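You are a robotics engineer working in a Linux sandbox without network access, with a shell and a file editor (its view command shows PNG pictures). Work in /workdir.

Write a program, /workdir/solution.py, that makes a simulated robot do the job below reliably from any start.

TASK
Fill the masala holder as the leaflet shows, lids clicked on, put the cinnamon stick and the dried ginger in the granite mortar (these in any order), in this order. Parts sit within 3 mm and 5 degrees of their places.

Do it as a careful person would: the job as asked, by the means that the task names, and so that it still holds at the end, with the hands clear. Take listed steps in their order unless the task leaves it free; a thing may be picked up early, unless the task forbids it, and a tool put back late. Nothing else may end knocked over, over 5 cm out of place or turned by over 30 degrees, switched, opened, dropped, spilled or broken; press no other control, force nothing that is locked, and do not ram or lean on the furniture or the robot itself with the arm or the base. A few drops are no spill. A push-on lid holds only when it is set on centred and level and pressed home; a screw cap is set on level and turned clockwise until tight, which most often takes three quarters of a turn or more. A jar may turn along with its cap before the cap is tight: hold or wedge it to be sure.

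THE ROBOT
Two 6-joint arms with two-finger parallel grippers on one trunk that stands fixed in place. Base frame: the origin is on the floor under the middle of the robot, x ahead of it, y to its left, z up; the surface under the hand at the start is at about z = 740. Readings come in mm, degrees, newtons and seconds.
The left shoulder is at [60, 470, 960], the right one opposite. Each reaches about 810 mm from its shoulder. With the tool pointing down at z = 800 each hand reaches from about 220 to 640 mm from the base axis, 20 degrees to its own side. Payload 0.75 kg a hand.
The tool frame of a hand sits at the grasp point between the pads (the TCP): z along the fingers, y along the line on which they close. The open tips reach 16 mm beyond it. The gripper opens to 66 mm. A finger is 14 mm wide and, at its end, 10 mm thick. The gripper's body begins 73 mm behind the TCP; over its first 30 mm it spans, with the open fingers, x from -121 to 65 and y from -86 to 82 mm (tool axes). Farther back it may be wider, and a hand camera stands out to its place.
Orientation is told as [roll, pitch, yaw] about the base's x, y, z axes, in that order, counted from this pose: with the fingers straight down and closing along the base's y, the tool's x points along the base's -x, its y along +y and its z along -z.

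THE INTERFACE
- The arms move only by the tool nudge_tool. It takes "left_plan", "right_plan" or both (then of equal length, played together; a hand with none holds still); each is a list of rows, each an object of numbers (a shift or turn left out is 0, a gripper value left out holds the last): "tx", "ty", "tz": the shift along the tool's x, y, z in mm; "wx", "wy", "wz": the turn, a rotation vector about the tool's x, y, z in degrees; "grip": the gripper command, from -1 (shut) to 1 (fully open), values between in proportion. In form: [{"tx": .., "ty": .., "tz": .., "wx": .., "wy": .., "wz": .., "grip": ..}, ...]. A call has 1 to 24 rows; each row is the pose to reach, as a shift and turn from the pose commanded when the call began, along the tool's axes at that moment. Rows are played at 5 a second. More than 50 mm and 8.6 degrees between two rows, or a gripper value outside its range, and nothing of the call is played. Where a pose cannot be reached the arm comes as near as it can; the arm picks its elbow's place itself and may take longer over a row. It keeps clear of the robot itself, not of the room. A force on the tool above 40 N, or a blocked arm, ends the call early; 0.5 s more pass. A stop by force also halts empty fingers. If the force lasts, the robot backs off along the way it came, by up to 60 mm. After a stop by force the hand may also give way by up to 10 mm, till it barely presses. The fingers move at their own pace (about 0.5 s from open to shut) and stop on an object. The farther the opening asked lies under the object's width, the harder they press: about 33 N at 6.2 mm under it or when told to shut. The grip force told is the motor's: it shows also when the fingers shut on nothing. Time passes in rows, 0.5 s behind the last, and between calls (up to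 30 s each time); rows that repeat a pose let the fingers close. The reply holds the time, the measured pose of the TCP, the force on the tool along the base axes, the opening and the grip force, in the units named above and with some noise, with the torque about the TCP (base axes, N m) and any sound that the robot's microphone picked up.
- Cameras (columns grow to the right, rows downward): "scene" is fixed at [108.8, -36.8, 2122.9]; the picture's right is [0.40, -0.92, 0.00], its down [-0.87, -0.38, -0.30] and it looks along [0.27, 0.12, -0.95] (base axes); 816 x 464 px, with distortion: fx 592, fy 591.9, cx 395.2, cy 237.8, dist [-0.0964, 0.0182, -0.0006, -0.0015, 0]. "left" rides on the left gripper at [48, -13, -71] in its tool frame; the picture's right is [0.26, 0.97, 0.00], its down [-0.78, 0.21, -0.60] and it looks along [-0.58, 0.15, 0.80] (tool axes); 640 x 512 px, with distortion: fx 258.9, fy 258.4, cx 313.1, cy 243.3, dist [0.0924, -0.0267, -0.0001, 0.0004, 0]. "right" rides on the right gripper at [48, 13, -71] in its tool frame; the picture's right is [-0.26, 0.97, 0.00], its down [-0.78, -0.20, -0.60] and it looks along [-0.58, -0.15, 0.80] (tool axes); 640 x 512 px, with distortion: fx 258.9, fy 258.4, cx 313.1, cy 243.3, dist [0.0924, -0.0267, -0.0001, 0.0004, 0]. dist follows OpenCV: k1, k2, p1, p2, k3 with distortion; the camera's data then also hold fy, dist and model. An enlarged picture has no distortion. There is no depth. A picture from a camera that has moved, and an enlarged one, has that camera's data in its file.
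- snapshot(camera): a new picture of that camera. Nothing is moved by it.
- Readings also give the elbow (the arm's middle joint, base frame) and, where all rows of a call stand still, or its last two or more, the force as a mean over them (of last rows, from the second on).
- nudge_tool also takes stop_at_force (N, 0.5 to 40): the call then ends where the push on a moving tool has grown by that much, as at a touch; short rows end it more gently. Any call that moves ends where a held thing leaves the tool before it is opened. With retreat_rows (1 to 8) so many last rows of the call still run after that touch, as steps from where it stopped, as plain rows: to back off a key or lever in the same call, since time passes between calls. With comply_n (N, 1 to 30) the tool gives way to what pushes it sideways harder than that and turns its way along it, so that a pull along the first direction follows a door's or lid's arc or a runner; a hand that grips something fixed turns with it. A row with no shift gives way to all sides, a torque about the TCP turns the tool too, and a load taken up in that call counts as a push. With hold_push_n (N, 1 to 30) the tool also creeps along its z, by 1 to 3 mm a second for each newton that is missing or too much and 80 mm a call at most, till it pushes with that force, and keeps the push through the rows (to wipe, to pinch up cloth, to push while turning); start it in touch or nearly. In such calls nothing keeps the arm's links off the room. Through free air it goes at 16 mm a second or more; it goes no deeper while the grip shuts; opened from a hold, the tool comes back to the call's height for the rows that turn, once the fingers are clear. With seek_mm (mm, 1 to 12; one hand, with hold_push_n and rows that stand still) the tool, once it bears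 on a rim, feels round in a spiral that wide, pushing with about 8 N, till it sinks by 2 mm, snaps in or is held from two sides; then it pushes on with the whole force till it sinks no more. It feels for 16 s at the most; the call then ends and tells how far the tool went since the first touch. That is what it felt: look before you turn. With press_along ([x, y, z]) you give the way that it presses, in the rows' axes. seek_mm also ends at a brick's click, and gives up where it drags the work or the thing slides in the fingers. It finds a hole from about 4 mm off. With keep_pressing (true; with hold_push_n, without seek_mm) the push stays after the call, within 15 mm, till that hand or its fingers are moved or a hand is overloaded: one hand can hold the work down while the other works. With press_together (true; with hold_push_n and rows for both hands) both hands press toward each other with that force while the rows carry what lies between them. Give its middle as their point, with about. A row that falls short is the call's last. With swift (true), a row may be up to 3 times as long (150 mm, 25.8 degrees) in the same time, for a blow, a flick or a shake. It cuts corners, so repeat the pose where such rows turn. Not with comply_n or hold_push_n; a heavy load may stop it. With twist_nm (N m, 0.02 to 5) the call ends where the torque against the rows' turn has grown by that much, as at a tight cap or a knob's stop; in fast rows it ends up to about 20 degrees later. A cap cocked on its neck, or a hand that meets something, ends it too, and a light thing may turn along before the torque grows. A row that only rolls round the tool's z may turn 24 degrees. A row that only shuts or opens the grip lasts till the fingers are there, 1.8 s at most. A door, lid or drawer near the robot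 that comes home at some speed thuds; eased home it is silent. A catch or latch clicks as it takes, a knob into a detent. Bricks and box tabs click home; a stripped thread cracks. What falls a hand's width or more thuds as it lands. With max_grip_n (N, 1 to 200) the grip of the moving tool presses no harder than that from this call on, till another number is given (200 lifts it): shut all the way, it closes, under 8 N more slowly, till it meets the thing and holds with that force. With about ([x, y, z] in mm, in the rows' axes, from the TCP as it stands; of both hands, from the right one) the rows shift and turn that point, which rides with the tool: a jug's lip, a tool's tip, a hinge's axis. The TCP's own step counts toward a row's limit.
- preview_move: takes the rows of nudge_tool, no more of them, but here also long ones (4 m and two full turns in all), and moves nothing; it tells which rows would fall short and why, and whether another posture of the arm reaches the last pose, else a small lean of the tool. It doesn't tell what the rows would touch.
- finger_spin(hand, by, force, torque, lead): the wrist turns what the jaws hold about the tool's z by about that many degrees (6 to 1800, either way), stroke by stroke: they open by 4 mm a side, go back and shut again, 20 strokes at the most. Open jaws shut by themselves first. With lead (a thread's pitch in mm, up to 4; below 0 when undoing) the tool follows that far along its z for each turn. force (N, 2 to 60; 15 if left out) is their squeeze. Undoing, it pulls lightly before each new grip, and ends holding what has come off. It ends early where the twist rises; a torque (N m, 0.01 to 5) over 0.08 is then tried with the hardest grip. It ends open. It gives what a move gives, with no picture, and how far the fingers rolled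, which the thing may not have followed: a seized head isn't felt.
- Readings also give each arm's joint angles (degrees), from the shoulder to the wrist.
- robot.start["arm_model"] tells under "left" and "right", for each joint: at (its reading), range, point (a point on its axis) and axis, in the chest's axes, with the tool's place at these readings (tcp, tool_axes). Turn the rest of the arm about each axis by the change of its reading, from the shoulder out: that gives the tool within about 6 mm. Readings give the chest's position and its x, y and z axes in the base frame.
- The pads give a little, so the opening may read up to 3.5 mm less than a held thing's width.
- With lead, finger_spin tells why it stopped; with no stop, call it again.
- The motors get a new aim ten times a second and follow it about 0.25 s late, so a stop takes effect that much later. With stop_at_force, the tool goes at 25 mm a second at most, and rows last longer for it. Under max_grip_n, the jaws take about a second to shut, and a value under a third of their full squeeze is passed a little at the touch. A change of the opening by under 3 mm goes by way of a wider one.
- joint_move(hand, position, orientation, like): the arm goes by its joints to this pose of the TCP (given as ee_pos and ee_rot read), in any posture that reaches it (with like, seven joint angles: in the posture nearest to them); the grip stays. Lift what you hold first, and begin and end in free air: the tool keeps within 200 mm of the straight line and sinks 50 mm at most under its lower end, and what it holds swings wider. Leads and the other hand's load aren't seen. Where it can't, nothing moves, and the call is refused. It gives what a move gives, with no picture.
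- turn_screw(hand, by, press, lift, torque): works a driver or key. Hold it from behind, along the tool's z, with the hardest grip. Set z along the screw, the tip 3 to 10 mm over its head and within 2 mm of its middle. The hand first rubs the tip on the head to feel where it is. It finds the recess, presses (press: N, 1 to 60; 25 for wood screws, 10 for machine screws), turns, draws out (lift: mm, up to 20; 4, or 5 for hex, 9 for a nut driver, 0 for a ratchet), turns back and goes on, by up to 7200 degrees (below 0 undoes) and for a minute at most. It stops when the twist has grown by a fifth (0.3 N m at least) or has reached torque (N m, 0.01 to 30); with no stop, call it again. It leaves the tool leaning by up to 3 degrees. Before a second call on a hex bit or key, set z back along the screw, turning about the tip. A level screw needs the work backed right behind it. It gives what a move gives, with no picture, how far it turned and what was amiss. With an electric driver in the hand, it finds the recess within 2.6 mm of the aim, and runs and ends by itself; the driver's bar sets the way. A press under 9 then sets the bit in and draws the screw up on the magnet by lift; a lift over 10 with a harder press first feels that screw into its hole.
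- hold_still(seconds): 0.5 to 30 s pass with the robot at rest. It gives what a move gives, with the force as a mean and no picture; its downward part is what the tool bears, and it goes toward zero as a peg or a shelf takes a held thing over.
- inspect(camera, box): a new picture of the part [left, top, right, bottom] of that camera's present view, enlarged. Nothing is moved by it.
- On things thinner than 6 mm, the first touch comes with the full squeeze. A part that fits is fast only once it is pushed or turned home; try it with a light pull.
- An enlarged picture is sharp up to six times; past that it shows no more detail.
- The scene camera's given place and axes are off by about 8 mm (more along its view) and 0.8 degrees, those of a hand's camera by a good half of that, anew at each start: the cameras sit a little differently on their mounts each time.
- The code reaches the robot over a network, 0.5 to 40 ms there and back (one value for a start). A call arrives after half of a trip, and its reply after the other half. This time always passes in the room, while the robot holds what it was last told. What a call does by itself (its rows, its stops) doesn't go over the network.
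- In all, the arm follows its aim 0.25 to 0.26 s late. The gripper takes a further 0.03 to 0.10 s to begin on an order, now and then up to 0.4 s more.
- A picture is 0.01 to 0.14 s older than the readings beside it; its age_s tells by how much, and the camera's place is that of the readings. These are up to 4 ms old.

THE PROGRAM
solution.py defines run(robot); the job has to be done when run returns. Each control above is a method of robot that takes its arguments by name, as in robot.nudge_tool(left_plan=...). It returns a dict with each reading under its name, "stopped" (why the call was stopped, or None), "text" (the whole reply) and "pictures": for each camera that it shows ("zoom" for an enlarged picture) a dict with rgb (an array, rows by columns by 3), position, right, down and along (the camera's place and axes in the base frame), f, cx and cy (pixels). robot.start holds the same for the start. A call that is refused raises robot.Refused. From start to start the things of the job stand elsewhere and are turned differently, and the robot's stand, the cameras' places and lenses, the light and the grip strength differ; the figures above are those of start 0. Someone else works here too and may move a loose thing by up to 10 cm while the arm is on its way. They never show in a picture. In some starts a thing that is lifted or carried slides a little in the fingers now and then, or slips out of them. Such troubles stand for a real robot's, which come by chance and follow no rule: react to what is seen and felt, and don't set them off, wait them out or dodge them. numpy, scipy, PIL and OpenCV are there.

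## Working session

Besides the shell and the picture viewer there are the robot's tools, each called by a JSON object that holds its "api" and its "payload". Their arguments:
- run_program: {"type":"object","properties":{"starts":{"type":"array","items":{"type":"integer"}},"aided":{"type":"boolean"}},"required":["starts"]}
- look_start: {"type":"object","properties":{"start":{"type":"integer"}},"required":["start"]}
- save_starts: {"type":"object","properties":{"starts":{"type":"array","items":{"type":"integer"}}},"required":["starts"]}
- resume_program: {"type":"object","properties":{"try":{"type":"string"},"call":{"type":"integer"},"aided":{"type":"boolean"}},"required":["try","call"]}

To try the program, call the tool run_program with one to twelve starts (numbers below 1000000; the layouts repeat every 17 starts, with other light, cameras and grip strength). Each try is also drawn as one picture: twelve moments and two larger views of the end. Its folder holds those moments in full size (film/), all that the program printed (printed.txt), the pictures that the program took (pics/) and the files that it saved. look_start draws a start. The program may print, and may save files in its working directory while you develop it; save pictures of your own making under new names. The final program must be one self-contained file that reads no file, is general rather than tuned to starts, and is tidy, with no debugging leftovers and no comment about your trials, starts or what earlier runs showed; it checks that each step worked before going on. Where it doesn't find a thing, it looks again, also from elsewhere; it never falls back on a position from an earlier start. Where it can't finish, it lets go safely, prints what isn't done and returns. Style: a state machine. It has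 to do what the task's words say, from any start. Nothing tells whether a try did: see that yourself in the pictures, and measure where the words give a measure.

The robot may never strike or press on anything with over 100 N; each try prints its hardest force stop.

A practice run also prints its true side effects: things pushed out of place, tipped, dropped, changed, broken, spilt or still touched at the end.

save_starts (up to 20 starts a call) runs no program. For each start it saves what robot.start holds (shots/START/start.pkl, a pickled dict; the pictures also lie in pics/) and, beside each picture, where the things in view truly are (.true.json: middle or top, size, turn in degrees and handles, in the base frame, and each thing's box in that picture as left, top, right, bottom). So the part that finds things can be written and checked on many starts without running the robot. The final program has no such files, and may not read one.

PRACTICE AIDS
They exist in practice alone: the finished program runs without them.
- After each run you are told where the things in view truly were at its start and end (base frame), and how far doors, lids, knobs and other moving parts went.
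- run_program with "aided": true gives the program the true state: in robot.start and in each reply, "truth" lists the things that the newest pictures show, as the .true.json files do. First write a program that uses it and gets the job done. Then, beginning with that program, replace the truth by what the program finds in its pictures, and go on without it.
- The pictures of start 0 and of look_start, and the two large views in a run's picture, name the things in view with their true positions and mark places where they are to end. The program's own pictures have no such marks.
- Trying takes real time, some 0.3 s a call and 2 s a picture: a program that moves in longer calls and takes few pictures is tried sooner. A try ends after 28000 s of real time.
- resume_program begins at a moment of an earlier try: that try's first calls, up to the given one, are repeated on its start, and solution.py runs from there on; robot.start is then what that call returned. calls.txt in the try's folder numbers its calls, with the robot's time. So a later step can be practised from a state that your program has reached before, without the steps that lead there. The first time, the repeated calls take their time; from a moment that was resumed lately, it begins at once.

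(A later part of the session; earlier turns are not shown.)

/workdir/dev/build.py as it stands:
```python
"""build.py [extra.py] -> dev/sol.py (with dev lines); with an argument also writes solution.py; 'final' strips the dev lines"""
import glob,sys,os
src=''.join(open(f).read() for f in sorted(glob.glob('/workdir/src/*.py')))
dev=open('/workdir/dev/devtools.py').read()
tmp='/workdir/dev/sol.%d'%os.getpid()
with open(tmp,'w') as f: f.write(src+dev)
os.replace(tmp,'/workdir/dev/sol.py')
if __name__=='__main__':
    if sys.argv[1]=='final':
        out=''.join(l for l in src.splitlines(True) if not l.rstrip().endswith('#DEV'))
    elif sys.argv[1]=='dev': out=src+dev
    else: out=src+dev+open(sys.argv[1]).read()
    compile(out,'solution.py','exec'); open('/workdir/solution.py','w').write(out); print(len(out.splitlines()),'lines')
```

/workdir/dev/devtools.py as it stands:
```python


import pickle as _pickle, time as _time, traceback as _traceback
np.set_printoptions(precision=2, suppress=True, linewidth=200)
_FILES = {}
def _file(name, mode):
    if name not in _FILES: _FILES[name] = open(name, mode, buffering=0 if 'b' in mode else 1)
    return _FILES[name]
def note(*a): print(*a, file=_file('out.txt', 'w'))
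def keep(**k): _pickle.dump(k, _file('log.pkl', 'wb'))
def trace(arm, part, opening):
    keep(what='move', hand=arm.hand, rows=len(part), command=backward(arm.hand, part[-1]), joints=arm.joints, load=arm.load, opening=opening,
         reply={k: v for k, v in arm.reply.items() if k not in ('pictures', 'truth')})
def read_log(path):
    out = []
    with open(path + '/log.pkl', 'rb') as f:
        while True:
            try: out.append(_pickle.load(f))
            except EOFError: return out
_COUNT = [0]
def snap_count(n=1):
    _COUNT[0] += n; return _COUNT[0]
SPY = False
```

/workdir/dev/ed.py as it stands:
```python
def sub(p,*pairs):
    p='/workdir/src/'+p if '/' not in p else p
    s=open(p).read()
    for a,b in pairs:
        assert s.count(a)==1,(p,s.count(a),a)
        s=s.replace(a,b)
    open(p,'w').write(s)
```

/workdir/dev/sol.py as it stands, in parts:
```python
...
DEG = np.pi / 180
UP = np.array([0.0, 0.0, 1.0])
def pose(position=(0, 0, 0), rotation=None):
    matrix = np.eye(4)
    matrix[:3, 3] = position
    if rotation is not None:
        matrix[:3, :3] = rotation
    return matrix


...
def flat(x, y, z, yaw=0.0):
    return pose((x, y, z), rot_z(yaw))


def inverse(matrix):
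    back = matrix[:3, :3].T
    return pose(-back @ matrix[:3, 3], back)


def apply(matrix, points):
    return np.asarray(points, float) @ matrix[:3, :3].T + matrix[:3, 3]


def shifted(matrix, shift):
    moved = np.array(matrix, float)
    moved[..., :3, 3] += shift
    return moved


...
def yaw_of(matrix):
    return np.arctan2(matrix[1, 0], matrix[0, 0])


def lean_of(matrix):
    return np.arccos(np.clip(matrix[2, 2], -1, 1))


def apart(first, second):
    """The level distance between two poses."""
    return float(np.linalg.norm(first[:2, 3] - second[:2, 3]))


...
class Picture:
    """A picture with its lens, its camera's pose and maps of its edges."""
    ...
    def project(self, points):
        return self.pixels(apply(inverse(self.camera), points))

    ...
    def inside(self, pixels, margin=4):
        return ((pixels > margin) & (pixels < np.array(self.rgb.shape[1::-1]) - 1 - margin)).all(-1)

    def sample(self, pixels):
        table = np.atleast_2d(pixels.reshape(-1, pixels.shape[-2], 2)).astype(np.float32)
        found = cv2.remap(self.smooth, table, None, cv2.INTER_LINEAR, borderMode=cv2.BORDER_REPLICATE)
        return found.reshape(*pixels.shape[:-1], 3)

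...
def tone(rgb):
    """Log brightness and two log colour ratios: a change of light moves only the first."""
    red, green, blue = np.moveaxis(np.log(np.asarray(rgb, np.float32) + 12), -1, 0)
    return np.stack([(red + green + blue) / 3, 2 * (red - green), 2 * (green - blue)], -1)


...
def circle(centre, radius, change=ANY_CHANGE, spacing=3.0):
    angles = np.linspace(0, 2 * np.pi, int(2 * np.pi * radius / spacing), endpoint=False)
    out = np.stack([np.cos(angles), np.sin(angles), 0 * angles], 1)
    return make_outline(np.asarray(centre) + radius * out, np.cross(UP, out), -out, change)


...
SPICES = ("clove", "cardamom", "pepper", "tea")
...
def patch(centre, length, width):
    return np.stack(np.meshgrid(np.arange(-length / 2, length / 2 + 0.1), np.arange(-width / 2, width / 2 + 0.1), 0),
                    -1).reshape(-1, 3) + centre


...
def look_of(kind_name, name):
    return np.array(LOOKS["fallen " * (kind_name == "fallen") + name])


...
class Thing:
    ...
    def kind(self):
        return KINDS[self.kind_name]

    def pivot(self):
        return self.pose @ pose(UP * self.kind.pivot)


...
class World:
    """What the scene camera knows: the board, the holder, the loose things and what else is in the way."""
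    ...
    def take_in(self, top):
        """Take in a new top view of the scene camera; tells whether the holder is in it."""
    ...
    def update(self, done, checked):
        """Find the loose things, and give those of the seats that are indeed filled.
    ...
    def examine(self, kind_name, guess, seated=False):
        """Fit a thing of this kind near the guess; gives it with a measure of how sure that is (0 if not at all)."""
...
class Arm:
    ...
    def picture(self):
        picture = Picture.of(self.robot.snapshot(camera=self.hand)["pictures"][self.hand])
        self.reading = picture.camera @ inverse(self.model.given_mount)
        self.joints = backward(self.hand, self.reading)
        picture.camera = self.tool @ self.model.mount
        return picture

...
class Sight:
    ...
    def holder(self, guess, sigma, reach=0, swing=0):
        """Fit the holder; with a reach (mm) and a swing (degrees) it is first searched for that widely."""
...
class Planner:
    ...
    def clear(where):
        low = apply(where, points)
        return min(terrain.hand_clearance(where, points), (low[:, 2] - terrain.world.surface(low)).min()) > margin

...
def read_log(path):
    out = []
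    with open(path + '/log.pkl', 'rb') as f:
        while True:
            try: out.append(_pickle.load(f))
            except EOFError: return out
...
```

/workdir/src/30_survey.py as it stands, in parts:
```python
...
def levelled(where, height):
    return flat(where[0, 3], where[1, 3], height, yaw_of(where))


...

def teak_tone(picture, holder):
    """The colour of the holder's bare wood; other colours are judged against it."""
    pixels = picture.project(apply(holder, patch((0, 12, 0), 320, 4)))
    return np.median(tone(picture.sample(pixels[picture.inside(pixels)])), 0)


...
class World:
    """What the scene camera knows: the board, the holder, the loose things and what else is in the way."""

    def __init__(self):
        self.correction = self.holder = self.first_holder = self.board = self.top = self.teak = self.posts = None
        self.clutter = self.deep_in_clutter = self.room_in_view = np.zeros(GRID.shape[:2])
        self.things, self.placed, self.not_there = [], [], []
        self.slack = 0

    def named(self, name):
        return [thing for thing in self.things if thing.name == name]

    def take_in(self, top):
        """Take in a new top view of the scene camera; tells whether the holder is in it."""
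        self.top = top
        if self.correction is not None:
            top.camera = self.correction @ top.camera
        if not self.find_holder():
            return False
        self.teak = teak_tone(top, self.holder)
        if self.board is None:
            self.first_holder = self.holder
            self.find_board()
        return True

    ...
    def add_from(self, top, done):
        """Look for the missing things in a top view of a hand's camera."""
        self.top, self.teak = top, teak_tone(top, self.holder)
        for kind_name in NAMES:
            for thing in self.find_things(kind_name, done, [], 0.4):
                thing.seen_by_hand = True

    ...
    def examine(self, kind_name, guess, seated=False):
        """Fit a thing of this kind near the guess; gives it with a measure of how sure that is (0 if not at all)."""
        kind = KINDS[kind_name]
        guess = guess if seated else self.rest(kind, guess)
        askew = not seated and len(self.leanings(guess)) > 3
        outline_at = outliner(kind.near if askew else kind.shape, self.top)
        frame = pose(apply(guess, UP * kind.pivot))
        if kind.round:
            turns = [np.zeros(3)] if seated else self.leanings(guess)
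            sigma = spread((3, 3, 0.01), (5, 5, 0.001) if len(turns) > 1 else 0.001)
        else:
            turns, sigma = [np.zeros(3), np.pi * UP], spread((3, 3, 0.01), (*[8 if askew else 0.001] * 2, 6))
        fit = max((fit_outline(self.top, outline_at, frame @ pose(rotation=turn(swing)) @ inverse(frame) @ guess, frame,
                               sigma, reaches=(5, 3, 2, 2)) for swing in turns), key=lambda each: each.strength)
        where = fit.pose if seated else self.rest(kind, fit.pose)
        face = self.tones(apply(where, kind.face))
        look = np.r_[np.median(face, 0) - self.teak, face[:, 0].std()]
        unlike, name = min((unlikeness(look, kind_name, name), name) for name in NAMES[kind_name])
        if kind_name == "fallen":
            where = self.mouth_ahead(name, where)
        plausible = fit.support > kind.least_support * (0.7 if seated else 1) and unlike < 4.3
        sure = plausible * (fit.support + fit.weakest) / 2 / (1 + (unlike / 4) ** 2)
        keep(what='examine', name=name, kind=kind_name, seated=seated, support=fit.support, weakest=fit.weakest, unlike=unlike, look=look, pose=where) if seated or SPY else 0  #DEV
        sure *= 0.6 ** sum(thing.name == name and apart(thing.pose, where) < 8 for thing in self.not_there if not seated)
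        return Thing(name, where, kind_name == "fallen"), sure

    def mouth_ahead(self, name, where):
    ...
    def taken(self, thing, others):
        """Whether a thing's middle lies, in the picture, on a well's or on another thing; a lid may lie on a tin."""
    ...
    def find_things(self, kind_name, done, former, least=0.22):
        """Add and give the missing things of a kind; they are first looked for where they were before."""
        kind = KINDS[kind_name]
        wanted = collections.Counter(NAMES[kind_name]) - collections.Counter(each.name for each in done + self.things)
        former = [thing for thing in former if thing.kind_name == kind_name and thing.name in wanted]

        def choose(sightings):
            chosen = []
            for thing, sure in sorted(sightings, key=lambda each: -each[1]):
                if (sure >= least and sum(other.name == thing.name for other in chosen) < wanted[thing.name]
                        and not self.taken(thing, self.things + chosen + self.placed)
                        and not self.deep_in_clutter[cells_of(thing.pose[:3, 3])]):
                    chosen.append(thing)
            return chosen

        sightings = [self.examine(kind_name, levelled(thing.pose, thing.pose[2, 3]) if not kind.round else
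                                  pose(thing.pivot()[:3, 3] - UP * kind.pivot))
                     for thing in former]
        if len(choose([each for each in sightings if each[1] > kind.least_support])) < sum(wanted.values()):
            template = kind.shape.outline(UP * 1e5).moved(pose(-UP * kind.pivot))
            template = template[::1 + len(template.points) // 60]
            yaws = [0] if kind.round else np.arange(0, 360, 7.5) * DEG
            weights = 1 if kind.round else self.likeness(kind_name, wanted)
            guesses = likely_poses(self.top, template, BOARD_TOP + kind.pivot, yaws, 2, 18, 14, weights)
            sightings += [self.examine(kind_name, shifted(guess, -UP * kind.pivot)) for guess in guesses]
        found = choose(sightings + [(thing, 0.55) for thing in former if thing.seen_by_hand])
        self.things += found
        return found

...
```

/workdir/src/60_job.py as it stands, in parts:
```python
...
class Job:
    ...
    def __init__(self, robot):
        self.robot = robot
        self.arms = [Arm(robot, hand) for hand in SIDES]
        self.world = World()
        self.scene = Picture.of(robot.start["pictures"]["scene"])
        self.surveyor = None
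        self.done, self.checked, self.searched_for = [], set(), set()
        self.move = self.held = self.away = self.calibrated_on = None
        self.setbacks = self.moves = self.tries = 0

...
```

```bash
cd /workdir && for s in 56 205 22 26; do echo == $s; cut -c1-420 runs/026_start$s/out.txt; done; ls runs/026_start56
```

```text
== 56
   0.0 wake
  13.0 survey
    4 holder [470.71  48.28] -89.9 mor(425,-197,746/0) pes(739,284,740/0) sco(379,-305,746/0) cin(811,146,740/0) gin(827,240,740/0)
  13.0 calibrate
    fingers [ 1.69 -2.44 -2.46  0.07  0.22  0.32] support 0.99 117
    left 7 worst 1.5 offsets [ 0.33  0.39 -0.58 -1.12  1.54  3.  ] base [-22.59 -18.83   0.62  -0.05  -0.14   0.  ] mount [ 1.99 -0.49  2.97 -0.31 -0.1   0.1 ]
    fingers [ 0.5   1.81  2.67  0.2   0.41 -0.38] support 0.99 116
    right 7 worst 1.2 offsets [-0.16 -0.4  -0.29  0.96  0.66  2.16] base [-23.85 -21.1    0.02   0.38   0.22  -0.  ] mount [-1.8   2.16 -1.38 -0.3   0.19  0.29]
 130.4 survey
    22 holder [470.72  48.4 ] -89.9 mor(425,-197,746/0) sco(379,-305,746/0) gin(805,286,740/0)
 135.6 change_surveyor
 150.7 survey
    40 holder [471.01  50.82] -90.0 mor(426,-194,746/0) clo(546,481,744/12) tea(318,197,746/0) car(308,282,746/0) pep(600,280,746/0) lid(349,434,746/0) lid(481,492,744/7) lid(586,389,746/0) pes(544,-235,746/0) sco(382,-304,746/0) cin(316,-177,746/0) gin(302,-78,746/0)
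 169.1 choose
known mor(426,-194,746/0) clo(546,481,744/12) tea(318,197,746/0) car(308,282,746/0) pep(600,280,746/0) lid(349,434,746/0) lid(481,492,744/7) lid(586,389,746/0) pes(544,-235,746/0) sco(382,-304,746/0) cin(316,-177,746/0) gin(302,-78,746/0)
left mor(428,-196,746/0) tea(318,194,746/0) pep(599,277,746/0) car(308,278,746/0) lid(585,385,746/0) lid(481,487,745/7) lid(350,430,746/0) cin(317,-180,746/0) gin(303,-80,746/0)
right mor(426,-196,746/0) tea(317,197,746/0) car(308,282,746/0) pep(598,279,746/0) lid(584,389,746/0) lid(479,491,744/6) lid(348,433,746/0) pes(544,-231,746/0) sco(380,-306,746/0) cin(316,-180,746/0) gin(303,-79,746/0)
== 205
   0.0 wake
  13.2 survey
    10 holder [507.76 -42.6 ] -90.6 mor(466,-321,746/0) clo(369,118,746/0) pep(463,225,746/0) car(361,346,746/0) tea!(775,-399,740/0) lid(695,106,744/8) lid(554,347,746/0) pes(577,-323,746/0) sco(333,-301,746/0) cin(324,260,746/0)
  13.2 calibrate
    fingers [ 5.25 -1.29 -7.75  0.31  0.25 -0.04] support 0.99 116
    left 7 worst 1.9 offsets [-0.52 -0.31 -0.29 -0.54  0.32  1.59] base [16.95 -4.75 -0.3  -0.21  0.25 -0.  ] mount [-0.5  -0.8   9.3  -0.2   0.18  0.24]
    fingers [ 0.95 -3.77 -3.66 -0.11  0.07 -0.22] support 0.97 115
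    right 7 worst 1.6 offsets [-0.9  -0.24 -0.16  0.44 -1.08  3.5 ] base [ 1.28 -5.7   1.58  0.46  0.17 -0.  ] mount [ 4.7  -2.82  2.68 -0.19 -0.36 -0.08]
 123.3 survey
    34 holder [507.75 -42.6 ] -90.6 mor(466,-321,746/0) clo(369,118,746/0) car(361,346,746/0) pep(463,225,746/0) tea!(775,-399,740/0) lid(695,106,744/8) lid(554,347,746/0) pes(577,-324,746/0) sco(333,-301,746/0) cin(324,260,746/0) gin(330,-193,746/0)
 127.8 change_surveyor
 141.7 survey
    52 holder [499.04 -38.31] -90.5 mor(457,-316,746/0) tea(653,366,746/0) pep(455,232,746/0) clo(360,121,746/0) car(351,354,746/0) lid(685,114,744/8) lid(545,356,746/0) lid(461,374,746/0) lid(725,286,740/0) sco(319,-301,746/0) cin(311,267,746/0) gin(315,-195,746/0)
 162.6 choose
known mor(457,-316,746/0) tea(653,366,746/0) pep(455,232,746/0) clo(360,121,746/0) car(351,354,746/0) lid(685,114,744/8) lid(545,356,746/0) lid(461,374,746/0) lid(725,286,740/0) sco(319,-301,746/0) cin(311,267,746/0) gin(315,-195,746/0)
left mor(468,-320,746/0) pep(464,225,746/0) clo(370,116,746/1) tea(659,357,746/0) car(362,345,746/0) lid(471,364,746/0) lid(553,347,746/0) lid(701,106,742/5) sco(332,-302,746/0) cin(324,259,746/0) gin(329,-195,746/0)
right mor(469,-321,746/0) clo(372,120,747/2) tea(663,362,746/0) pep(466,228,746/0) lid(702,110,742/4) pes(581,-324,746/0) sco(336,-300,746/0) cin(326,263,746/0) gin(332,-194,746/0)
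== 22
   0.0 wake
  13.2 survey
    10 holder [488.59  67.9 ] -89.9 mor(444,-177,746/0) pep(616,296,746/0) clo(563,497,744/11) car(326,297,746/0) tea(336,213,746/0) lid(602,405,746/0) lid(498,507,745/6) lid(367,449,746/0) lid(711,365,740/0) pes(561,-214,746/0) sco(398,-286,746/0) cin(334,-162,746/0) gin(320,-61,746/0)
  13.2 calibrate
    fingers [ 0.82 -3.53  4.68 -0.08  0.43  0.4 ] support 0.98 116
    left 7 worst 2.3 offsets [ 0.33  0.31 -0.52 -1.1   1.48  2.94] base [-5.26  0.66  0.69 -0.09 -0.14  0.  ] mount [ 3.28  3.19 -2.93 -0.51 -0.19  0.02]
    fingers [ 7.11  0.77  1.81  0.34  0.   -0.3 ] support 0.98 115
    right 2 worst 0.2 offsets [ 0.07 -1.2   1.1   1.14  0.04  2.25] base [-1.5  -0.12 -0.6   0.07  0.07  0.  ] mount [0.77 6.83 2.75 0.07 0.19 0.28]
SETBACK Setback("the right hand's pictures of the holder do not agree") 
 145.7 recover
 149.1 survey
    39 holder [553.9   60.62] -90.0 mor(444,-177,746/0) clo(563,497,744/11) pep(616,296,746/0) car(326,297,746/0) tea(336,213,746/0) lid(498,507,745/7) lid(602,405,746/0) lid(711,365,740/0) lid(367,449,746/0) pes(561,-214,746/0) sco(398,-286,746/0) cin(334,-162,746/0) gin(320,-61,746/0)
 152.7 calibrate
    left 7 worst 1.4 offsets [ 0.39  0.13 -0.5  -1.17  1.61  3.09] base [-4.68  0.69  1.17 -0.13  0.08  0.  ] mount [ 3.35  3.44 -2.82 -0.42 -0.17  0.05]
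    right 7 worst 2.7 offsets [-0.32  0.52 -0.63  0.97  0.78  2.04] base [-5.21 -1.34  4.03  0.42  0.42 -0.  ] mount [0.66 6.41 2.26 0.19 0.27 0.33]
 250.4 survey
    63 holder [553.9   60.62] -90.0 mor(444,-177,746/0) clo(563,497,744/11) pep(616,296,746/0) car(326,297,746/0) tea(336,213,746/0) lid(498,507,745/7) lid(602,405,746/0) lid(711,365,740/0) lid(367,449,746/0) pes(561,-214,746/0) sco(398,-286,746/0) cin(334,-162,746/0) gin(320,-61,746/0)
 255.8 choose
known mor(444,-177,746/0) clo(563,497,744/11) pep(616,296,746/0) car(326,297,746/0) tea(336,213,746/0) lid(498,507,745/7) lid(602,405,746/0) lid(711,365,740/0) lid(367,449,746/0) pes(561,-214,746/0) sco(398,-286,746/0) cin(334,-162,746/0) gin(320,-61,746/0)
left mor(445,-176,746/0) pep(615,297,746/0) tea(336,215,746/0) car(327,299,746/0) lid(601,405,746/0) lid(496,507,744/8) lid(367,450,746/0) lid(709,365,740/0) sco(400,-286,746/0) cin(336,-163,746/0) gin(320,-60,746/0)
right mor(444,-176,746/0) car(328,302,746/0) lid(496,507,744/7) lid(601,404,746/0) lid(708,362,740/0) sco(398,-286,746/0) cin(333,-160,746/0) gin(322,-58,746/0)
== 26
   0.0 wake
  13.1 survey
    9 holder [446.95  68.32] -89.8 mor(300,-250,746/0) tea(662,175,740/0) car(397,503,744/9) clo(265,461,746/0) pep(280,231,746/0) lid(559,362,746/0) lid(636,82,744/6) lid(630,269,744/7) lid(535,543,740/0) pes(521,-211,746/0) sco(422,-281,746/0) cin(278,67,746/0) gin(297,-29,746/0)
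  13.1 calibrate
    fingers [ 8.83 -3.25 -9.7   0.28  0.38 -0.14] support 0.99 115
    left 7 worst 1.0 offsets [ 0.57 -0.76  0.18 -0.97  1.43 -1.45] base [ 4.26 -1.26 -0.69 -0.28  0.31  0.  ] mount [ 0.46  1.42 13.45 -0.34  0.18  0.04]
    fingers [ 1.83  0.89 -3.16  0.31  0.32 -0.19] support 0.96 113
    right 7 worst 4.4 offsets [ 0.32  0.07  0.31 -0.32 -1.28 -1.03] base [ 2.1  -1.97  3.31  0.1   0.05  0.  ] mount [-0.98 -1.88  2.95 -0.34  0.29  0.16]
 144.5 survey
    32 holder [446.95  68.32] -89.8 mor(300,-250,746/0) tea(662,175,740/0) car(397,503,744/9) clo(265,461,746/0) pep(280,231,746/0) lid(559,362,746/0) lid(636,82,744/6) lid(630,269,744/7) lid(535,543,740/0) pes(520,-211,746/0) sco(422,-281,746/0) cin(278,67,746/0) gin(297,-29,746/0)
 149.5 choose
known mor(300,-250,746/0) tea(662,175,740/0) car(397,503,744/9) clo(265,461,746/0) pep(280,231,746/0) lid(559,362,746/0) lid(636,82,744/6) lid(630,269,744/7) lid(535,543,740/0) pes(520,-211,746/0) sco(422,-281,746/0) cin(278,67,746/0) gin(297,-29,746/0)
left mor(301,-251,746/0) car(396,503,743/10) tea(662,178,740/0) pep(280,232,746/0) clo(264,461,746/0) lid(636,85,744/7) lid(558,366,746/0) lid(630,272,744/7) lid(535,547,740/0) sco(423,-282,746/0) cin(278,67,746/0) gin(296,-29,746/0)
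right tea(664,177,740/0) clo(270,464,746/0) lid(632,270,744/8) lid(563,366,746/0) lid(639,83,744/5) sco(426,-281,746/0) cin(283,68,746/0) gin(301,-29,746/0)
calls.txt
film
film.png
log.pkl
out.txt
pics
printed.txt
solution.py
top_left.png
top_main.png
top_right.png
```

View /workdir/runs/026_start56/top_left.png

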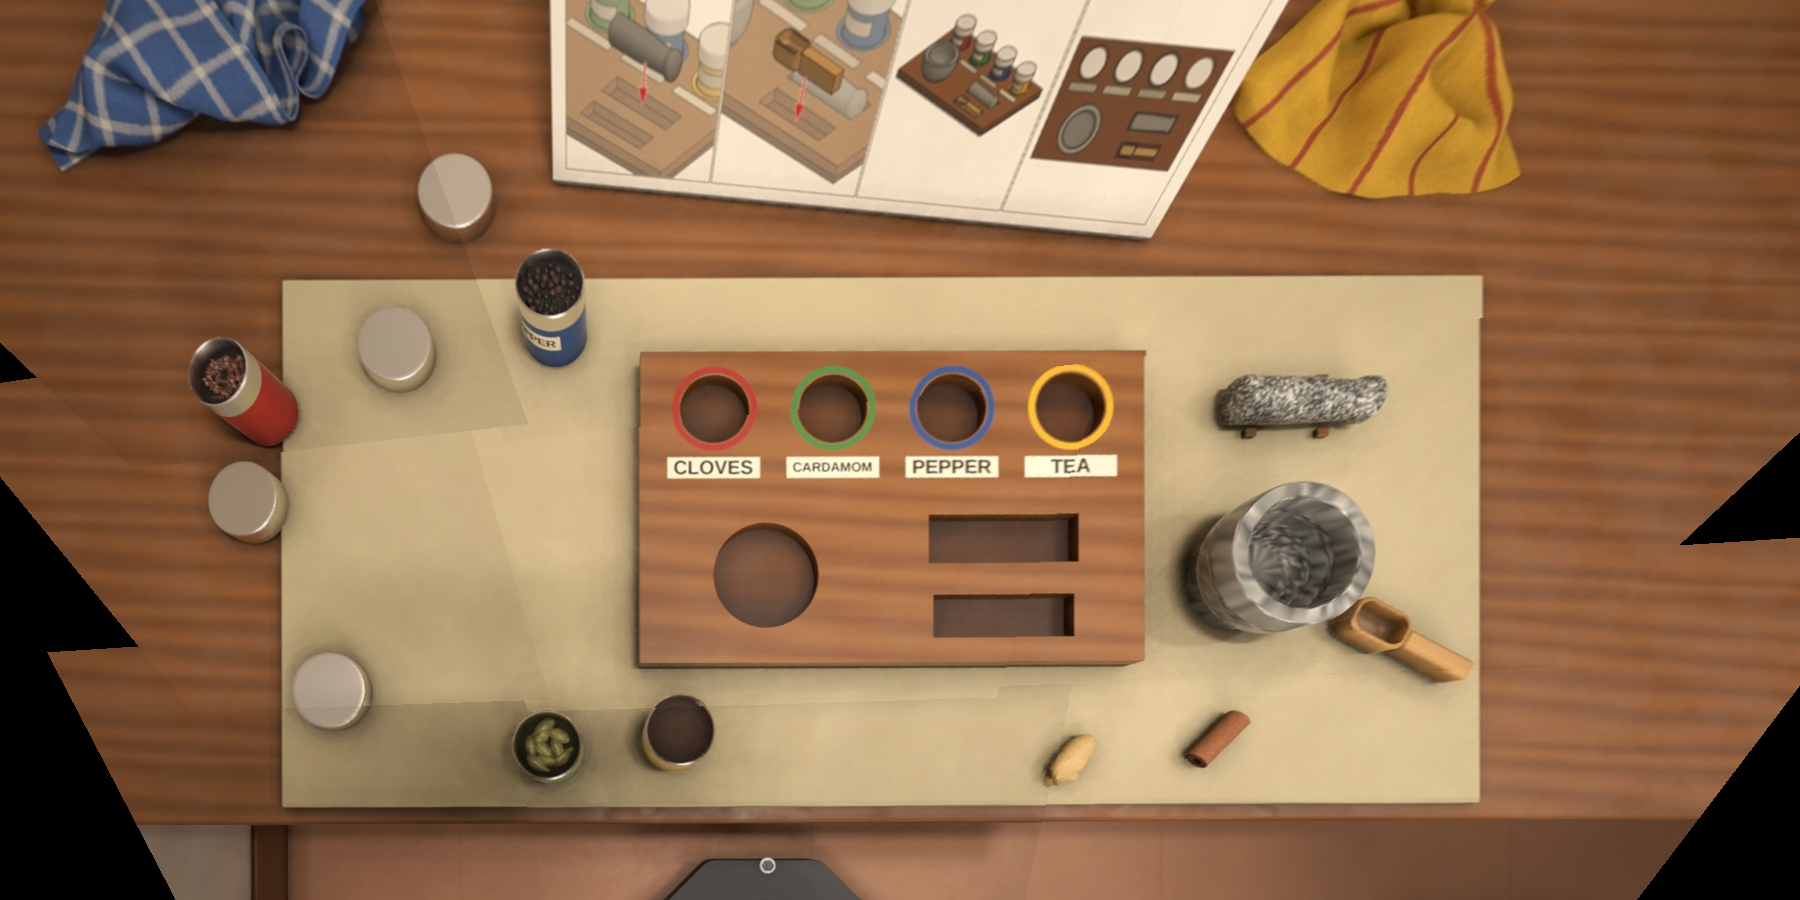

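```bash
cd /workdir && cat > dev/t_look.py <<'EOF'
import build, sol, sys
from sol import *
TRUE={5:"holder 497 68 -90;clove 572 501 0;cardamom 335 298 0;pepper 625 296 0;tea 344 214 0;mortar 452 -177 0;pestle 570 -212 -90;scoop 406 -286 -118;lid 721 365 0;lid 612 405 0;lid 507 507 0;lid 376 449 0;cinnamon 341 -161 -45;ginger 328 -60 140",
1:"holder 497 -32 -90;clove 356 126 0;cardamom 346 354 0;pepper 449 235 0;tea 645 370 0;mortar 458 -310 0;pestle 570 -312 -90;scoop 325 -292 118;lid 539 358 0;lid 721 291 0;lid 685 120 0;lid 455 375 0;cinnamon 309 268 -96;ginger 322 -185 -2",
9:"holder 447 68 -90;clove 267 461 0;cardamom 399 506 0;pepper 281 232 0;tea 662 174 0;mortar 299 -250 0;pestle 520 -212 -90;scoop 421 -282 149;lid 537 542 0;lid 637 81 0;lid 560 362 0;lid 632 268 0;cinnamon 279 67 103;ginger 296 -29 113"}
def tops():
    for s in (56,205,22,26):
        d='runs/026_start%d'%s
        for e in read_log(d):
            if e['what']=='top':
                top=Picture(cv2.imread(d+'/top_%s.png'%e['hand'])[:,:,::-1].copy(),e['focal'],e['centre'],e['camera'])
                w=World(); w.correction=np.eye(4); w.holder=e['world']['holder']; 
                assert w.take_in(top)
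                rows=[r.split() for r in TRUE[s%17].split(';')]
                h=np.array(rows[0][1:],float)
                if s==22: h[:2]=(562,60)
                T=w.holder@inverse(flat(h[0],h[1],766,h[2]*DEG))
                yield s,e['hand'],w,[(r[0],T@flat(float(r[1]),float(r[2]),746,float(r[3])*DEG)) for r in rows[1:]],e
if __name__=='__main__':
    sol.SPY=True; last={}
    sol.keep=lambda **k: last.update(k)
    out={}
    for s,hand,w,truth,e in tops():
        print(s,hand,'holder',w.holder[:2,3]-e['world']['holder'][:2,3],'teak',w.teak)
        for name,where in truth:
            kn='tin' if name in SPICES else name
            thing,sure=w.examine(kn,where)
            out.setdefault(name,[]).append('%3d %-5s %-8s sure %.2f sup %.2f weak %.2f unlike %.1f look %s off %s'%(s,hand,thing.name,sure,last['support'],last['weakest'],last['unlike'],last['look'],(thing.pose-where)[:2,3]))
    for n in out:
        print(n,look_of(n,n)[0]); print('\n'.join(out[n]))
EOF
./py dev/t_look.py
```

```text
56 left holder [ 1.46 -2.3 ] teak [4.84 0.78 0.83]
56 right holder [-0.63 -0.51] teak [4.72 0.64 0.76]
205 left holder [11.14 -4.95] teak [4.41 0.78 0.75]
205 right holder [12.09 -3.05] teak [4.68 0.81 0.77]
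22 left holder [-0.1   0.09] teak [4.83 0.64 0.74]
22 right holder [-1.86  0.54] teak [4.86 0.72 0.74]
26 left holder [-0.08  1.08] teak [4.78 0.84 0.77]
26 right holder [3.9  1.66] teak [4.77 0.88 0.93]
clove [-0.46 -0.03 -0.4   0.22]
 56 left  clove    sure 0.60 sup 0.70 weak 0.67 unlike 1.5 look [-0.54 -0.1  -0.5   0.23] off [-1.36 -6.83]
 56 right clove    sure 0.00 sup 0.57 weak 0.54 unlike 4.7 look [-0.26 -0.27 -0.59  0.39] off [ 0.73 -4.36]
205 left  clove    sure 0.62 sup 0.71 weak 0.67 unlike 1.3 look [-0.34 -0.06 -0.49  0.24] off [-1.46 -0.02]
205 right clove    sure 0.59 sup 0.68 weak 0.64 unlike 1.4 look [-0.31 -0.07 -0.48  0.23] off [-1.14  0.49]
 22 left  clove    sure 0.50 sup 0.64 weak 0.63 unlike 2.0 look [-0.47 -0.13 -0.56  0.23] off [-0.61 -7.46]
 22 right clove    sure 0.00 sup 0.57 weak 0.46 unlike 5.5 look [-0.36 -0.35 -0.64  0.39] off [-0.05 -5.13]
 26 left  clove    sure 0.60 sup 0.84 weak 0.79 unlike 2.4 look [-0.73 -0.11 -0.49  0.28] off [-1.04 -0.37]
 26 right clove    sure 0.44 sup 0.72 weak 0.68 unlike 3.1 look [-0.53 -0.19 -0.61  0.29] off [0.19 1.14]
cardamom [-0.09 -0.56  0.22  0.24]
 56 left  cardamom sure 0.58 sup 0.79 weak 0.72 unlike 2.2 look [-0.34 -0.62  0.11  0.26] off [-1.54 -0.12]
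 56 right cardamom sure 0.47 sup 0.69 weak 0.61 unlike 2.5 look [ 0.05 -0.67  0.03  0.23] off [0.2  1.83]
205 left  cardamom sure 0.47 sup 0.68 weak 0.64 unlike 2.6 look [ 0.05 -0.57  0.21  0.38] off [-2.14  0.07]
205 right cardamom sure 0.38 sup 0.57 weak 0.40 unlike 2.1 look [ 0.14 -0.57  0.16  0.32] off [-1.03  1.84]
 22 left  cardamom sure 0.46 sup 0.67 weak 0.63 unlike 2.6 look [-0.32 -0.66  0.05  0.24] off [1.1  1.18]
 22 right cardamom sure 0.46 sup 0.70 weak 0.66 unlike 2.8 look [-0.   -0.69  0.    0.23] off [2.62 2.27]
 26 left  cardamom sure 0.73 sup 0.84 weak 0.80 unlike 1.4 look [ 0.   -0.61  0.15  0.29] off [-0.95 -3.73]
 26 right cardamom sure 0.41 sup 0.69 weak 0.63 unlike 3.1 look [ 0.12 -0.65 -0.02  0.19] off [ 1.   -4.42]
pepper [-1.   -0.39 -0.51  0.16]
 56 left  pepper   sure 0.59 sup 0.74 weak 0.68 unlike 1.8 look [-0.85 -0.45 -0.64  0.15] off [-0.8  -0.27]
 56 right pepper   sure 0.45 sup 0.70 weak 0.62 unlike 2.7 look [-0.77 -0.49 -0.7   0.18] off [0.42 0.12]
205 left  pepper   sure 0.68 sup 0.75 weak 0.72 unlike 1.2 look [-0.87 -0.41 -0.58  0.17] off [-1.45  0.36]
205 right pepper   sure 0.53 sup 0.65 weak 0.61 unlike 1.8 look [-0.77 -0.38 -0.6   0.17] off [-0.33  1.52]
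 22 left  pepper   sure 0.53 sup 0.77 weak 0.72 unlike 2.6 look [-0.79 -0.5  -0.68  0.17] off [-0.41 -0.31]
 22 right pepper   sure 0.35 sup 0.52 weak 0.50 unlike 2.7 look [-0.86 -0.5  -0.71  0.19] off [-1.74 -1.05]
 26 left  pepper   sure 0.65 sup 0.86 weak 0.78 unlike 2.1 look [-1.18 -0.48 -0.61  0.2 ] off [-0.45 -0.47]
 26 right pepper   sure 0.39 sup 0.60 weak 0.57 unlike 2.8 look [-0.94 -0.51 -0.74  0.21] off [ 0.22 -0.03]
tea [-0.69 -0.19 -0.33  0.05]
 56 left  tea      sure 0.67 sup 0.80 weak 0.76 unlike 1.6 look [-0.69 -0.28 -0.45  0.06] off [-1.3   0.03]
 56 right tea      sure 0.47 sup 0.71 weak 0.63 unlike 2.6 look [-0.55 -0.31 -0.52  0.05] off [0.19 1.  ]
205 left  tea      sure 0.59 sup 0.65 weak 0.60 unlike 1.0 look [-0.55 -0.19 -0.35  0.08] off [-3.63  0.32]
205 right tea      sure 0.58 sup 0.70 weak 0.63 unlike 1.5 look [-0.64 -0.22 -0.4   0.13] off [-0.37  3.02]
 22 left  tea      sure 0.47 sup 0.66 weak 0.58 unlike 2.3 look [-0.6  -0.3  -0.5   0.06] off [0.88 1.03]
 22 right tea      sure 0.38 sup 0.59 weak 0.55 unlike 2.9 look [-0.59 -0.33 -0.54  0.04] off [2.77 1.41]
 26 left  tea      sure 0.28 sup 0.41 weak 0.24 unlike 1.5 look [-0.65 -0.21 -0.37  0.14] off [4.   0.43]
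 26 right pepper   sure 0.00 sup 0.26 weak 0.16 unlike 2.5 look [-0.67 -0.31 -0.55  0.14] off [3.64 5.14]
mortar [ 0.36 -0.58 -0.52  0.1 ]
 56 left  mortar   sure 0.62 sup 0.78 weak 0.73 unlike 1.8 look [ 0.32 -0.67 -0.64  0.11] off [0.4  0.68]
 56 right mortar   sure 0.51 sup 0.74 weak 0.69 unlike 2.5 look [ 0.36 -0.69 -0.69  0.11] off [-0.05 -1.33]
205 left  mortar   sure 0.52 sup 0.75 weak 0.68 unlike 2.4 look [ 0.45 -0.71 -0.65  0.12] off [0.37 0.33]
205 right mortar   sure 0.51 sup 0.74 weak 0.66 unlike 2.4 look [ 0.27 -0.7  -0.65  0.12] off [ 0.22 -1.84]
 22 left  mortar   sure 0.55 sup 0.78 weak 0.75 unlike 2.5 look [ 0.44 -0.68 -0.69  0.11] off [0.44 0.98]
 22 right mortar   sure 0.44 sup 0.70 weak 0.65 unlike 2.9 look [ 0.47 -0.7  -0.71  0.11] off [ 2.32 -0.72]
 26 left  mortar   sure 0.47 sup 0.77 weak 0.70 unlike 3.0 look [ 0.54 -0.73 -0.69  0.09] off [ 1.46 -1.39]
 26 right mortar   sure 0.32 sup 0.66 weak 0.65 unlike 4.0 look [ 0.36 -0.76 -0.79  0.1 ] off [-0.4  -2.34]
pestle [ 0.15 -0.57 -0.5   0.2 ]
 56 left  pestle   sure 0.38 sup 0.62 weak 0.36 unlike 2.2 look [ 0.19 -0.66 -0.63  0.17] off [0.   1.62]
 56 right pestle   sure 0.58 sup 0.89 weak 0.88 unlike 2.9 look [ 0.28 -0.69 -0.69  0.2 ] off [-0.02 -1.96]
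205 left  pestle   sure 0.34 sup 0.66 weak 0.37 unlike 2.9 look [ 0.34 -0.71 -0.65  0.17] off [0.28 1.74]
205 right pestle   sure 0.56 sup 0.83 weak 0.75 unlike 2.5 look [ 0.16 -0.7  -0.65  0.2 ] off [-0.07 -1.67]
 22 left  pestle   sure 0.41 sup 0.73 weak 0.51 unlike 2.9 look [ 0.3  -0.69 -0.68  0.18] off [-0.34  1.76]
 22 right pestle   sure 0.52 sup 0.88 weak 0.84 unlike 3.2 look [ 0.29 -0.7  -0.71  0.19] off [ 0.21 -0.67]
 26 left  pestle   sure 0.36 sup 0.69 weak 0.45 unlike 3.0 look [ 0.18 -0.74 -0.67  0.2 ] off [0.63 1.02]
 26 right pestle   sure 0.00 sup 0.72 weak 0.68 unlike 4.3 look [ 0.14 -0.77 -0.78  0.2 ] off [-0.36 -0.84]
scoop [ 0.36 -0.25  0.01  0.06]
 56 left  scoop    sure 0.67 sup 0.74 weak 0.63 unlike 0.6 look [ 0.31 -0.26  0.01  0.04] off [0.95 0.19]
 56 right scoop    sure 0.95 sup 1.00 weak 1.00 unlike 0.9 look [ 0.35 -0.29 -0.08  0.04] off [-0.19 -1.69]
205 left  scoop    sure 0.76 sup 0.83 weak 0.71 unlike 0.5 look [ 0.33 -0.29 -0.03  0.05] off [-2.63 -0.81]
205 right scoop    sure 0.58 sup 0.67 weak 0.60 unlike 1.2 look [ 0.2  -0.26 -0.04  0.05] off [-0.56 -1.94]
 22 left  scoop    sure 0.69 sup 0.83 weak 0.81 unlike 1.8 look [ 0.51 -0.31 -0.17  0.04] off [0.54 0.41]
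 22 right scoop    sure 0.73 sup 0.83 weak 0.81 unlike 1.4 look [ 0.43 -0.29 -0.14  0.09] off [ 2.21 -1.29]
 26 left  scoop    sure 0.64 sup 0.71 weak 0.68 unlike 1.2 look [ 0.39 -0.34 -0.12  0.03] off [ 1.02 -0.82]
 26 right scoop    sure 0.72 sup 0.85 weak 0.83 unlike 1.7 look [ 0.3  -0.36 -0.15  0.02] off [ 0.54 -1.51]
lid [ 0.31 -0.55 -0.5   0.01]
 56 left  lid      sure 0.00 sup 0.56 weak 0.50 unlike 0.7 look [ 0.33 -0.56 -0.54  0.03] off [-0.51 -0.86]
 56 left  lid      sure 0.99 sup 1.00 weak 1.00 unlike 0.5 look [ 0.25 -0.57 -0.55  0.01] off [-1.46 -0.65]
 56 left  lid      sure 0.90 sup 0.96 weak 0.92 unlike 0.8 look [ 0.12 -0.53 -0.48  0.01] off [-0.39  0.09]
 56 left  lid      sure 0.79 sup 0.88 weak 0.78 unlike 1.0 look [ 0.3  -0.58 -0.58  0.03] off [-0.89  0.41]
 56 right lid      sure 0.00 sup 0.54 weak 0.50 unlike 0.7 look [ 0.22 -0.58 -0.57  0.01] off [1.05 0.75]
 56 right lid      sure 0.89 sup 0.93 weak 0.89 unlike 0.7 look [ 0.18 -0.56 -0.54  0.  ] off [-0.11  1.02]
 56 right lid      sure 0.86 sup 0.94 weak 0.86 unlike 0.8 look [ 0.13 -0.53 -0.53  0.  ] off [-0.39  2.18]
 56 right lid      sure 0.59 sup 0.69 weak 0.53 unlike 0.7 look [ 0.19 -0.57 -0.55  0.  ] off [-0.36  2.3 ]
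205 left  lid      sure 0.94 sup 0.97 weak 0.95 unlike 0.6 look [ 0.45 -0.54 -0.49  0.  ] off [-4.22  0.36]
205 left  lid      sure 0.00 sup 0.53 weak 0.50 unlike 0.4 look [ 0.37 -0.53 -0.49  0.01] off [0.87 1.33]
205 left  lid      sure 0.82 sup 0.88 weak 0.77 unlike 0.4 look [ 0.33 -0.57 -0.52  0.02] off [-0.43  0.27]
205 left  lid      sure 0.96 sup 1.00 weak 1.00 unlike 0.8 look [ 0.48 -0.58 -0.54  0.01] off [-2.31  0.16]
205 right lid      sure 0.00 sup 0.56 weak 0.42 unlike 1.1 look [ 0.44 -0.48 -0.41  0.01] off [-0.34  1.57]
205 right lid      sure 0.00 sup 0.50 weak 0.50 unlike 1.2 look [ 0.47 -0.46 -0.42  0.01] off [1.02 3.27]
205 right lid      sure 0.69 sup 0.81 weak 0.71 unlike 1.3 look [ 0.23 -0.5  -0.48  0.04] off [-0.8   0.04]
205 right lid      sure 0.00 sup 0.56 weak 0.49 unlike 1.0 look [ 0.32 -0.46 -0.42  0.02] off [-1.33  1.16]
 22 left  lid      sure 0.57 sup 0.67 weak 0.53 unlike 0.8 look [ 0.25 -0.59 -0.59  0.01] off [-1.43 -1.92]
 22 left  lid      sure 0.95 sup 1.00 weak 1.00 unlike 0.9 look [ 0.24 -0.6  -0.59  0.01] off [-1.3  -0.96]
 22 left  lid      sure 0.94 sup 1.00 weak 1.00 unlike 1.0 look [ 0.09 -0.55 -0.56  0.01] off [-0.61 -0.94]
 22 left  lid      sure 0.91 sup 1.00 weak 1.00 unlike 1.2 look [ 0.37 -0.62 -0.63  0.01] off [1.07 0.8 ]
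 22 right lid      sure 0.00 sup 0.04 weak 0.01 unlike 3.1 look [-0.02 -0.58 -0.63  0.09] off [4.74 6.42]
 22 right lid      sure 0.62 sup 0.73 weak 0.66 unlike 1.4 look [ 0.04 -0.57 -0.6   0.02] off [-1.75 -1.48]
 22 right lid      sure 0.87 sup 1.00 weak 1.00 unlike 1.5 look [-0.02 -0.54 -0.59  0.  ] off [-1.92 -0.58]
 22 right lid      sure 0.00 sup 0.50 weak 0.38 unlike 1.3 look [ 0.07 -0.57 -0.61  0.01] off [1.68 1.97]
 26 left  lid      sure 0.59 sup 0.67 weak 0.54 unlike 0.6 look [ 0.43 -0.52 -0.46  0.01] off [-0.28  2.95]
 26 left  lid      sure 0.98 sup 0.99 weak 0.97 unlike 0.3 look [ 0.27 -0.57 -0.5   0.01] off [-1.27  2.04]
 26 left  lid      sure 0.96 sup 1.00 weak 1.00 unlike 0.8 look [ 0.49 -0.56 -0.52  0.02] off [-0.65  1.75]
 26 left  lid      sure 0.89 sup 0.97 weak 0.95 unlike 1.1 look [ 0.57 -0.55 -0.47  0.  ] off [-1.35  1.79]
 26 right lid      sure 0.00 sup 0.53 weak 0.50 unlike 0.8 look [ 0.43 -0.55 -0.57  0.  ] off [0.65 4.98]
 26 right lid      sure 0.86 sup 0.94 weak 0.90 unlike 1.1 look [ 0.47 -0.58 -0.59  0.02] off [-2.48 -0.63]
 26 right lid      sure 0.73 sup 0.82 weak 0.67 unlike 0.6 look [ 0.37 -0.55 -0.57  0.  ] off [-0.02  1.48]
 26 right lid      sure 0.90 sup 0.95 weak 0.90 unlike 0.6 look [ 0.36 -0.55 -0.57  0.01] off [-4.27 -0.67]
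cinnamon [-0.1   0.17  0.05  0.05]
 56 left  cinnamon sure 0.54 sup 0.84 weak 0.48 unlike 1.9 look [ 0.    0.08 -0.08  0.04] off [-0.26  0.95]
 56 right cinnamon sure 0.72 sup 1.00 weak 1.00 unlike 2.5 look [-0.03  0.06 -0.14  0.04] off [ 0.64 -0.66]
205 left  cinnamon sure 0.97 sup 1.00 weak 1.00 unlike 0.7 look [-0.17  0.17  0.01  0.06] off [-2.28  0.34]
205 right cinnamon sure 0.72 sup 0.88 weak 0.60 unlike 0.7 look [-0.15  0.17 -0.01  0.06] off [-0.2   2.33]
 22 left  cinnamon sure 0.48 sup 0.86 weak 0.52 unlike 2.6 look [-0.01  0.05 -0.13  0.04] off [ 1.91 -0.78]
 22 right cinnamon sure 0.54 sup 0.89 weak 0.86 unlike 3.2 look [ 0.07  0.03 -0.17  0.06] off [ 3.04 -0.6 ]
 26 left  cinnamon sure 0.83 sup 0.95 weak 0.87 unlike 1.3 look [-0.18  0.12 -0.04  0.05] off [-0.47 -0.78]
 26 right cinnamon sure 0.73 sup 1.00 weak 1.00 unlike 2.4 look [-0.13  0.08 -0.16  0.05] off [-0.25 -0.83]
ginger [ 0.36 -0.36  0.04  0.05]
 56 left  ginger   sure 0.68 sup 0.75 weak 0.71 unlike 1.2 look [ 0.42 -0.4  -0.06  0.03] off [-0.69 -0.08]
 56 right ginger   sure 0.70 sup 0.84 weak 0.73 unlike 1.4 look [ 0.42 -0.42 -0.09  0.04] off [ 1.34 -0.43]
205 left  ginger   sure 0.66 sup 0.76 weak 0.67 unlike 1.2 look [ 0.42 -0.44 -0.05  0.03] off [-4.13 -1.11]
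205 right ginger   sure 0.60 sup 0.71 weak 0.58 unlike 1.1 look [ 0.4  -0.44 -0.05  0.04] off [-2.41 -1.8 ]
 22 left  ginger   sure 0.56 sup 0.72 weak 0.67 unlike 2.0 look [ 0.47 -0.44 -0.15  0.03] off [ 0.02 -0.22]
 22 right ginger   sure 0.67 sup 0.85 weak 0.79 unlike 1.9 look [ 0.43 -0.44 -0.15  0.04] off [ 4.   -0.22]
 26 left  ginger   sure 0.70 sup 0.75 weak 0.73 unlike 1.0 look [ 0.32 -0.41 -0.05  0.04] off [-0.45 -0.68]
 26 right ginger   sure 0.73 sup 0.89 weak 0.79 unlike 1.5 look [ 0.33 -0.44 -0.11  0.04] off [ 0.79 -1.4 ]
```

```bash
cd /workdir && cat > /tmp/e2.py <<'EOF'
from ed import sub
sub('30_survey.py',
('''def teak_tone(picture, holder):
    """The colour of the holder's bare wood; other colours are judged against it."""
    pixels = picture.project(apply(holder, patch((0, 12, 0), 320, 4)))
    return np.median(tone(picture.sample(pixels[picture.inside(pixels)])), 0)
''','''def teak_tone(picture, holder, by_hand):
    """The colour of the holder's bare wood, which a hand's camera shows richer; other colours are judged against it."""
    pixels = picture.project(apply(holder, patch((0, 12, 0), 320, 4)))
    return np.median(tone(picture.sample(pixels[picture.inside(pixels)])), 0) - by_hand * np.array([0, 0.1, 0.14])
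'''),
('''    """What the scene camera knows: the board, the holder, the loose things and what else is in the way."""

    def __init__(self):
        self.correction = self.holder = self.first_holder = self.board = self.top = self.teak = self.posts = None
''','''    """What the surveys have shown: the board, the holder, the loose things and what else is in the way.

    The scene camera's pose is corrected by its first sight of the holder; a calibrated hand's camera needs no such thing.
    """

    def __init__(self, by_hand=False, holder=None):
        self.by_hand, self.correction, self.holder = by_hand, np.eye(4) if by_hand else None, holder
        self.first_holder = self.board = self.top = self.teak = self.posts = None
'''),
('''        """Take in a new top view of the scene camera; tells whether the holder is in it."""''','''        """Take in a new top view; tells whether the holder is in it."""'''),
('self.teak = teak_tone(top, self.holder)\n        if self.board','self.teak = teak_tone(top, self.holder, self.by_hand)\n        if self.board'),
('self.top, self.teak = top, teak_tone(top, self.holder)','self.top, self.teak = top, teak_tone(top, self.holder, True)'),
('plausible = fit.support > kind.least_support * (0.7 if seated else 1) and unlike < 4.3',
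 'plausible = fit.support > min(kind.least_support * (0.7 if seated else 1), 0.47) and unlike < 4.3'),
)
sub('60_job.py',('        world = World()\n','        world = World(True, self.world.holder)\n'))
EOF
./py /tmp/e2.py; sed -i 's/w=World(); w.correction=np.eye(4); w.holder=e\[.world.\]\[.holder.\]; /w=World(True,e["world"]["holder"])/' dev/t_look.py
cat > dev/t_look2.py <<'EOF'
from t_look import *
import time
for s,hand,w,truth,e in tops():
    t0=time.time(); w.update([],set()); t1=time.time()
    miss=[n for n,wh in truth if not any(t.name==n and apart(t.pose,wh)<12 for t in w.things)]
    false=['%s(%.0f,%.0f)'%(t.name,*t.pose[:2,3]) for t in w.things if not any(t.name==n and apart(t.pose,wh)<12 for n,wh in truth)]
    print(s,hand,'missed',miss,'false',false,'%.1fs'%(t1-t0),'board',(w.board-e['world']['board'])[:2,3])
EOF
./py dev/t_look2.py
```

```text
56 left missed ['clove', 'scoop'] false [] 16.4s board [ 1.48 -4.22]
56 right missed ['clove'] false [] 21.3s board [ 0.45 -4.4 ]
205 left missed [] false [] 20.3s board [ 9.91 -8.82]
205 right missed ['lid'] false [] 18.5s board [11.89 -8.46]
22 left missed [] false [] 15.8s board [1.24 0.45]
22 right missed ['clove', 'lid'] false [] 16.1s board [ 1.14 -0.61]
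26 left missed [] false [] 11.3s board [-0.25 -0.4 ]
26 right missed [] false [] 14.7s board [ 4.05 -0.63]
```

```bash
cd /workdir && uptime; cat > /tmp/t3.py <<'EOF'
from t_look import *
import time
sol.SPY=True; L=[]
sol.keep=lambda **k: L.append(k)
for s,hand,w,truth,e in tops():
    if s not in (56,): continue
    w.update([],set())
    for name in ('clove','scoop'):
        wh=[x for n,x in truth if n==name][0]; kn='tin' if name=='clove' else name
        print(s,hand,name,wh[:2,3])
        for i,k in enumerate([k for k in L if k['kind']==kn]):
            if apart(k['pose'],wh)<60: print('   ',i,k['name'],k['pose'][:3,3],'lean %.0f yaw %.0f'%(lean_of(k['pose'])/DEG,yaw_of(k['pose'])/DEG),'sup %.2f weak %.2f unlike %.1f'%(k['support'],k['weakest'],k['unlike']))
    L.clear()
EOF
./py /tmp/t3.py
```

```text
 19:04:50 up  2:27,  0 users,  load average: 1.02, 0.82, 0.85
56 left clove [546.56 481.69]
    8 clove [540.18 471.86 746.09] lean 9 yaw -0 sup 0.24 weak 0.16 unlike 3.0
    10 clove [515.98 455.42 746.  ] lean 0 yaw 0 sup 0.22 weak 0.22 unlike 16.7
56 left scoop [ 382.23 -305.66]
    0 scoop [ 383.36 -308.49  746.  ] lean 0 yaw -113 sup 0.37 weak 0.18 unlike 1.1
56 right clove [544.38 483.49]
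    11 tea [535.97 460.95 747.27] lean 10 yaw 0 sup 0.20 weak 0.12 unlike 6.2
    14 clove [543.85 481.62 746.19] lean 3 yaw 0 sup 0.33 weak 0.16 unlike 6.4
56 right scoop [ 380.2  -303.89]
    0 scoop [ 380.  -305.6  746. ] lean 0 yaw -118 sup 1.00 weak 1.00 unlike 0.7
    2 scoop [ 403.36 -261.39  746.  ] lean 0 yaw 62 sup 0.66 weak 0.58 unlike 2.7
```

```bash
cd /workdir && cat > /tmp/e3.py <<'EOF'
from ed import sub
sub('30_survey.py',
('gives it with a measure of how sure that is (0 if not at all)."""','gives it with how sure that is (0..1, less 1 if it is not plausible)."""'),
('''        sure = plausible * (fit.support + fit.weakest) / 2 / (1 + (unlike / 4) ** 2)
''','''        sure = (fit.support + fit.weakest) / 2 / (1 + (unlike / 4) ** 2)
'''),
('''        return Thing(name, where, kind_name == "fallen"), sure
''','''        return Thing(name, where, kind_name == "fallen"), sure - (not plausible)
'''),
('''        sightings = [self.examine(kind_name, levelled(thing.pose, thing.pose[2, 3]) if not kind.round else
                                  pose(thing.pivot()[:3, 3] - UP * kind.pivot))
                     for thing in former]
''','''        def again(thing, shift=0):
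            level = pose(thing.pivot()[:3, 3] - UP * kind.pivot) if kind.round else levelled(thing.pose, thing.pose[2, 3])
            return self.examine(kind_name, shifted(level, shift))

        sightings = [again(thing) for thing in former]
'''),
('''        found = choose(sightings + [(thing, 0.55) for thing in former if thing.seen_by_hand])
''','''        if len(clear := choose(sightings)) < sum(wanted.values()):
            doubtful = [thing for thing, sure in sorted(sightings, key=lambda each: -(each[1] % 1))
                        if thing.name in wanted and not self.taken(thing, self.things + clear + self.placed)]
            sightings += [again(thing, shift) for thing in doubtful[:2] for shift in circle((0, 0, 0), 7, spacing=7).points]
        found = choose(sightings + [(thing, 0.55) for thing in former if thing.seen_by_hand])
'''))
EOF
./py /tmp/e3.py; ./py dev/t_look2.py
```

```text
56 left missed ['scoop'] false [] 12.4s board [ 1.48 -4.22]
56 right missed ['clove'] false [] 12.6s board [ 0.45 -4.4 ]
205 left missed [] false [] 14.9s board [ 9.91 -8.82]
205 right missed [] false [] 15.5s board [11.89 -8.46]
22 left missed [] false [] 12.0s board [1.24 0.45]
22 right missed ['clove'] false [] 16.4s board [ 1.14 -0.61]
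26 left missed [] false [] 12.0s board [-0.25 -0.4 ]
26 right missed [] false [] 13.6s board [ 4.05 -0.63]
```

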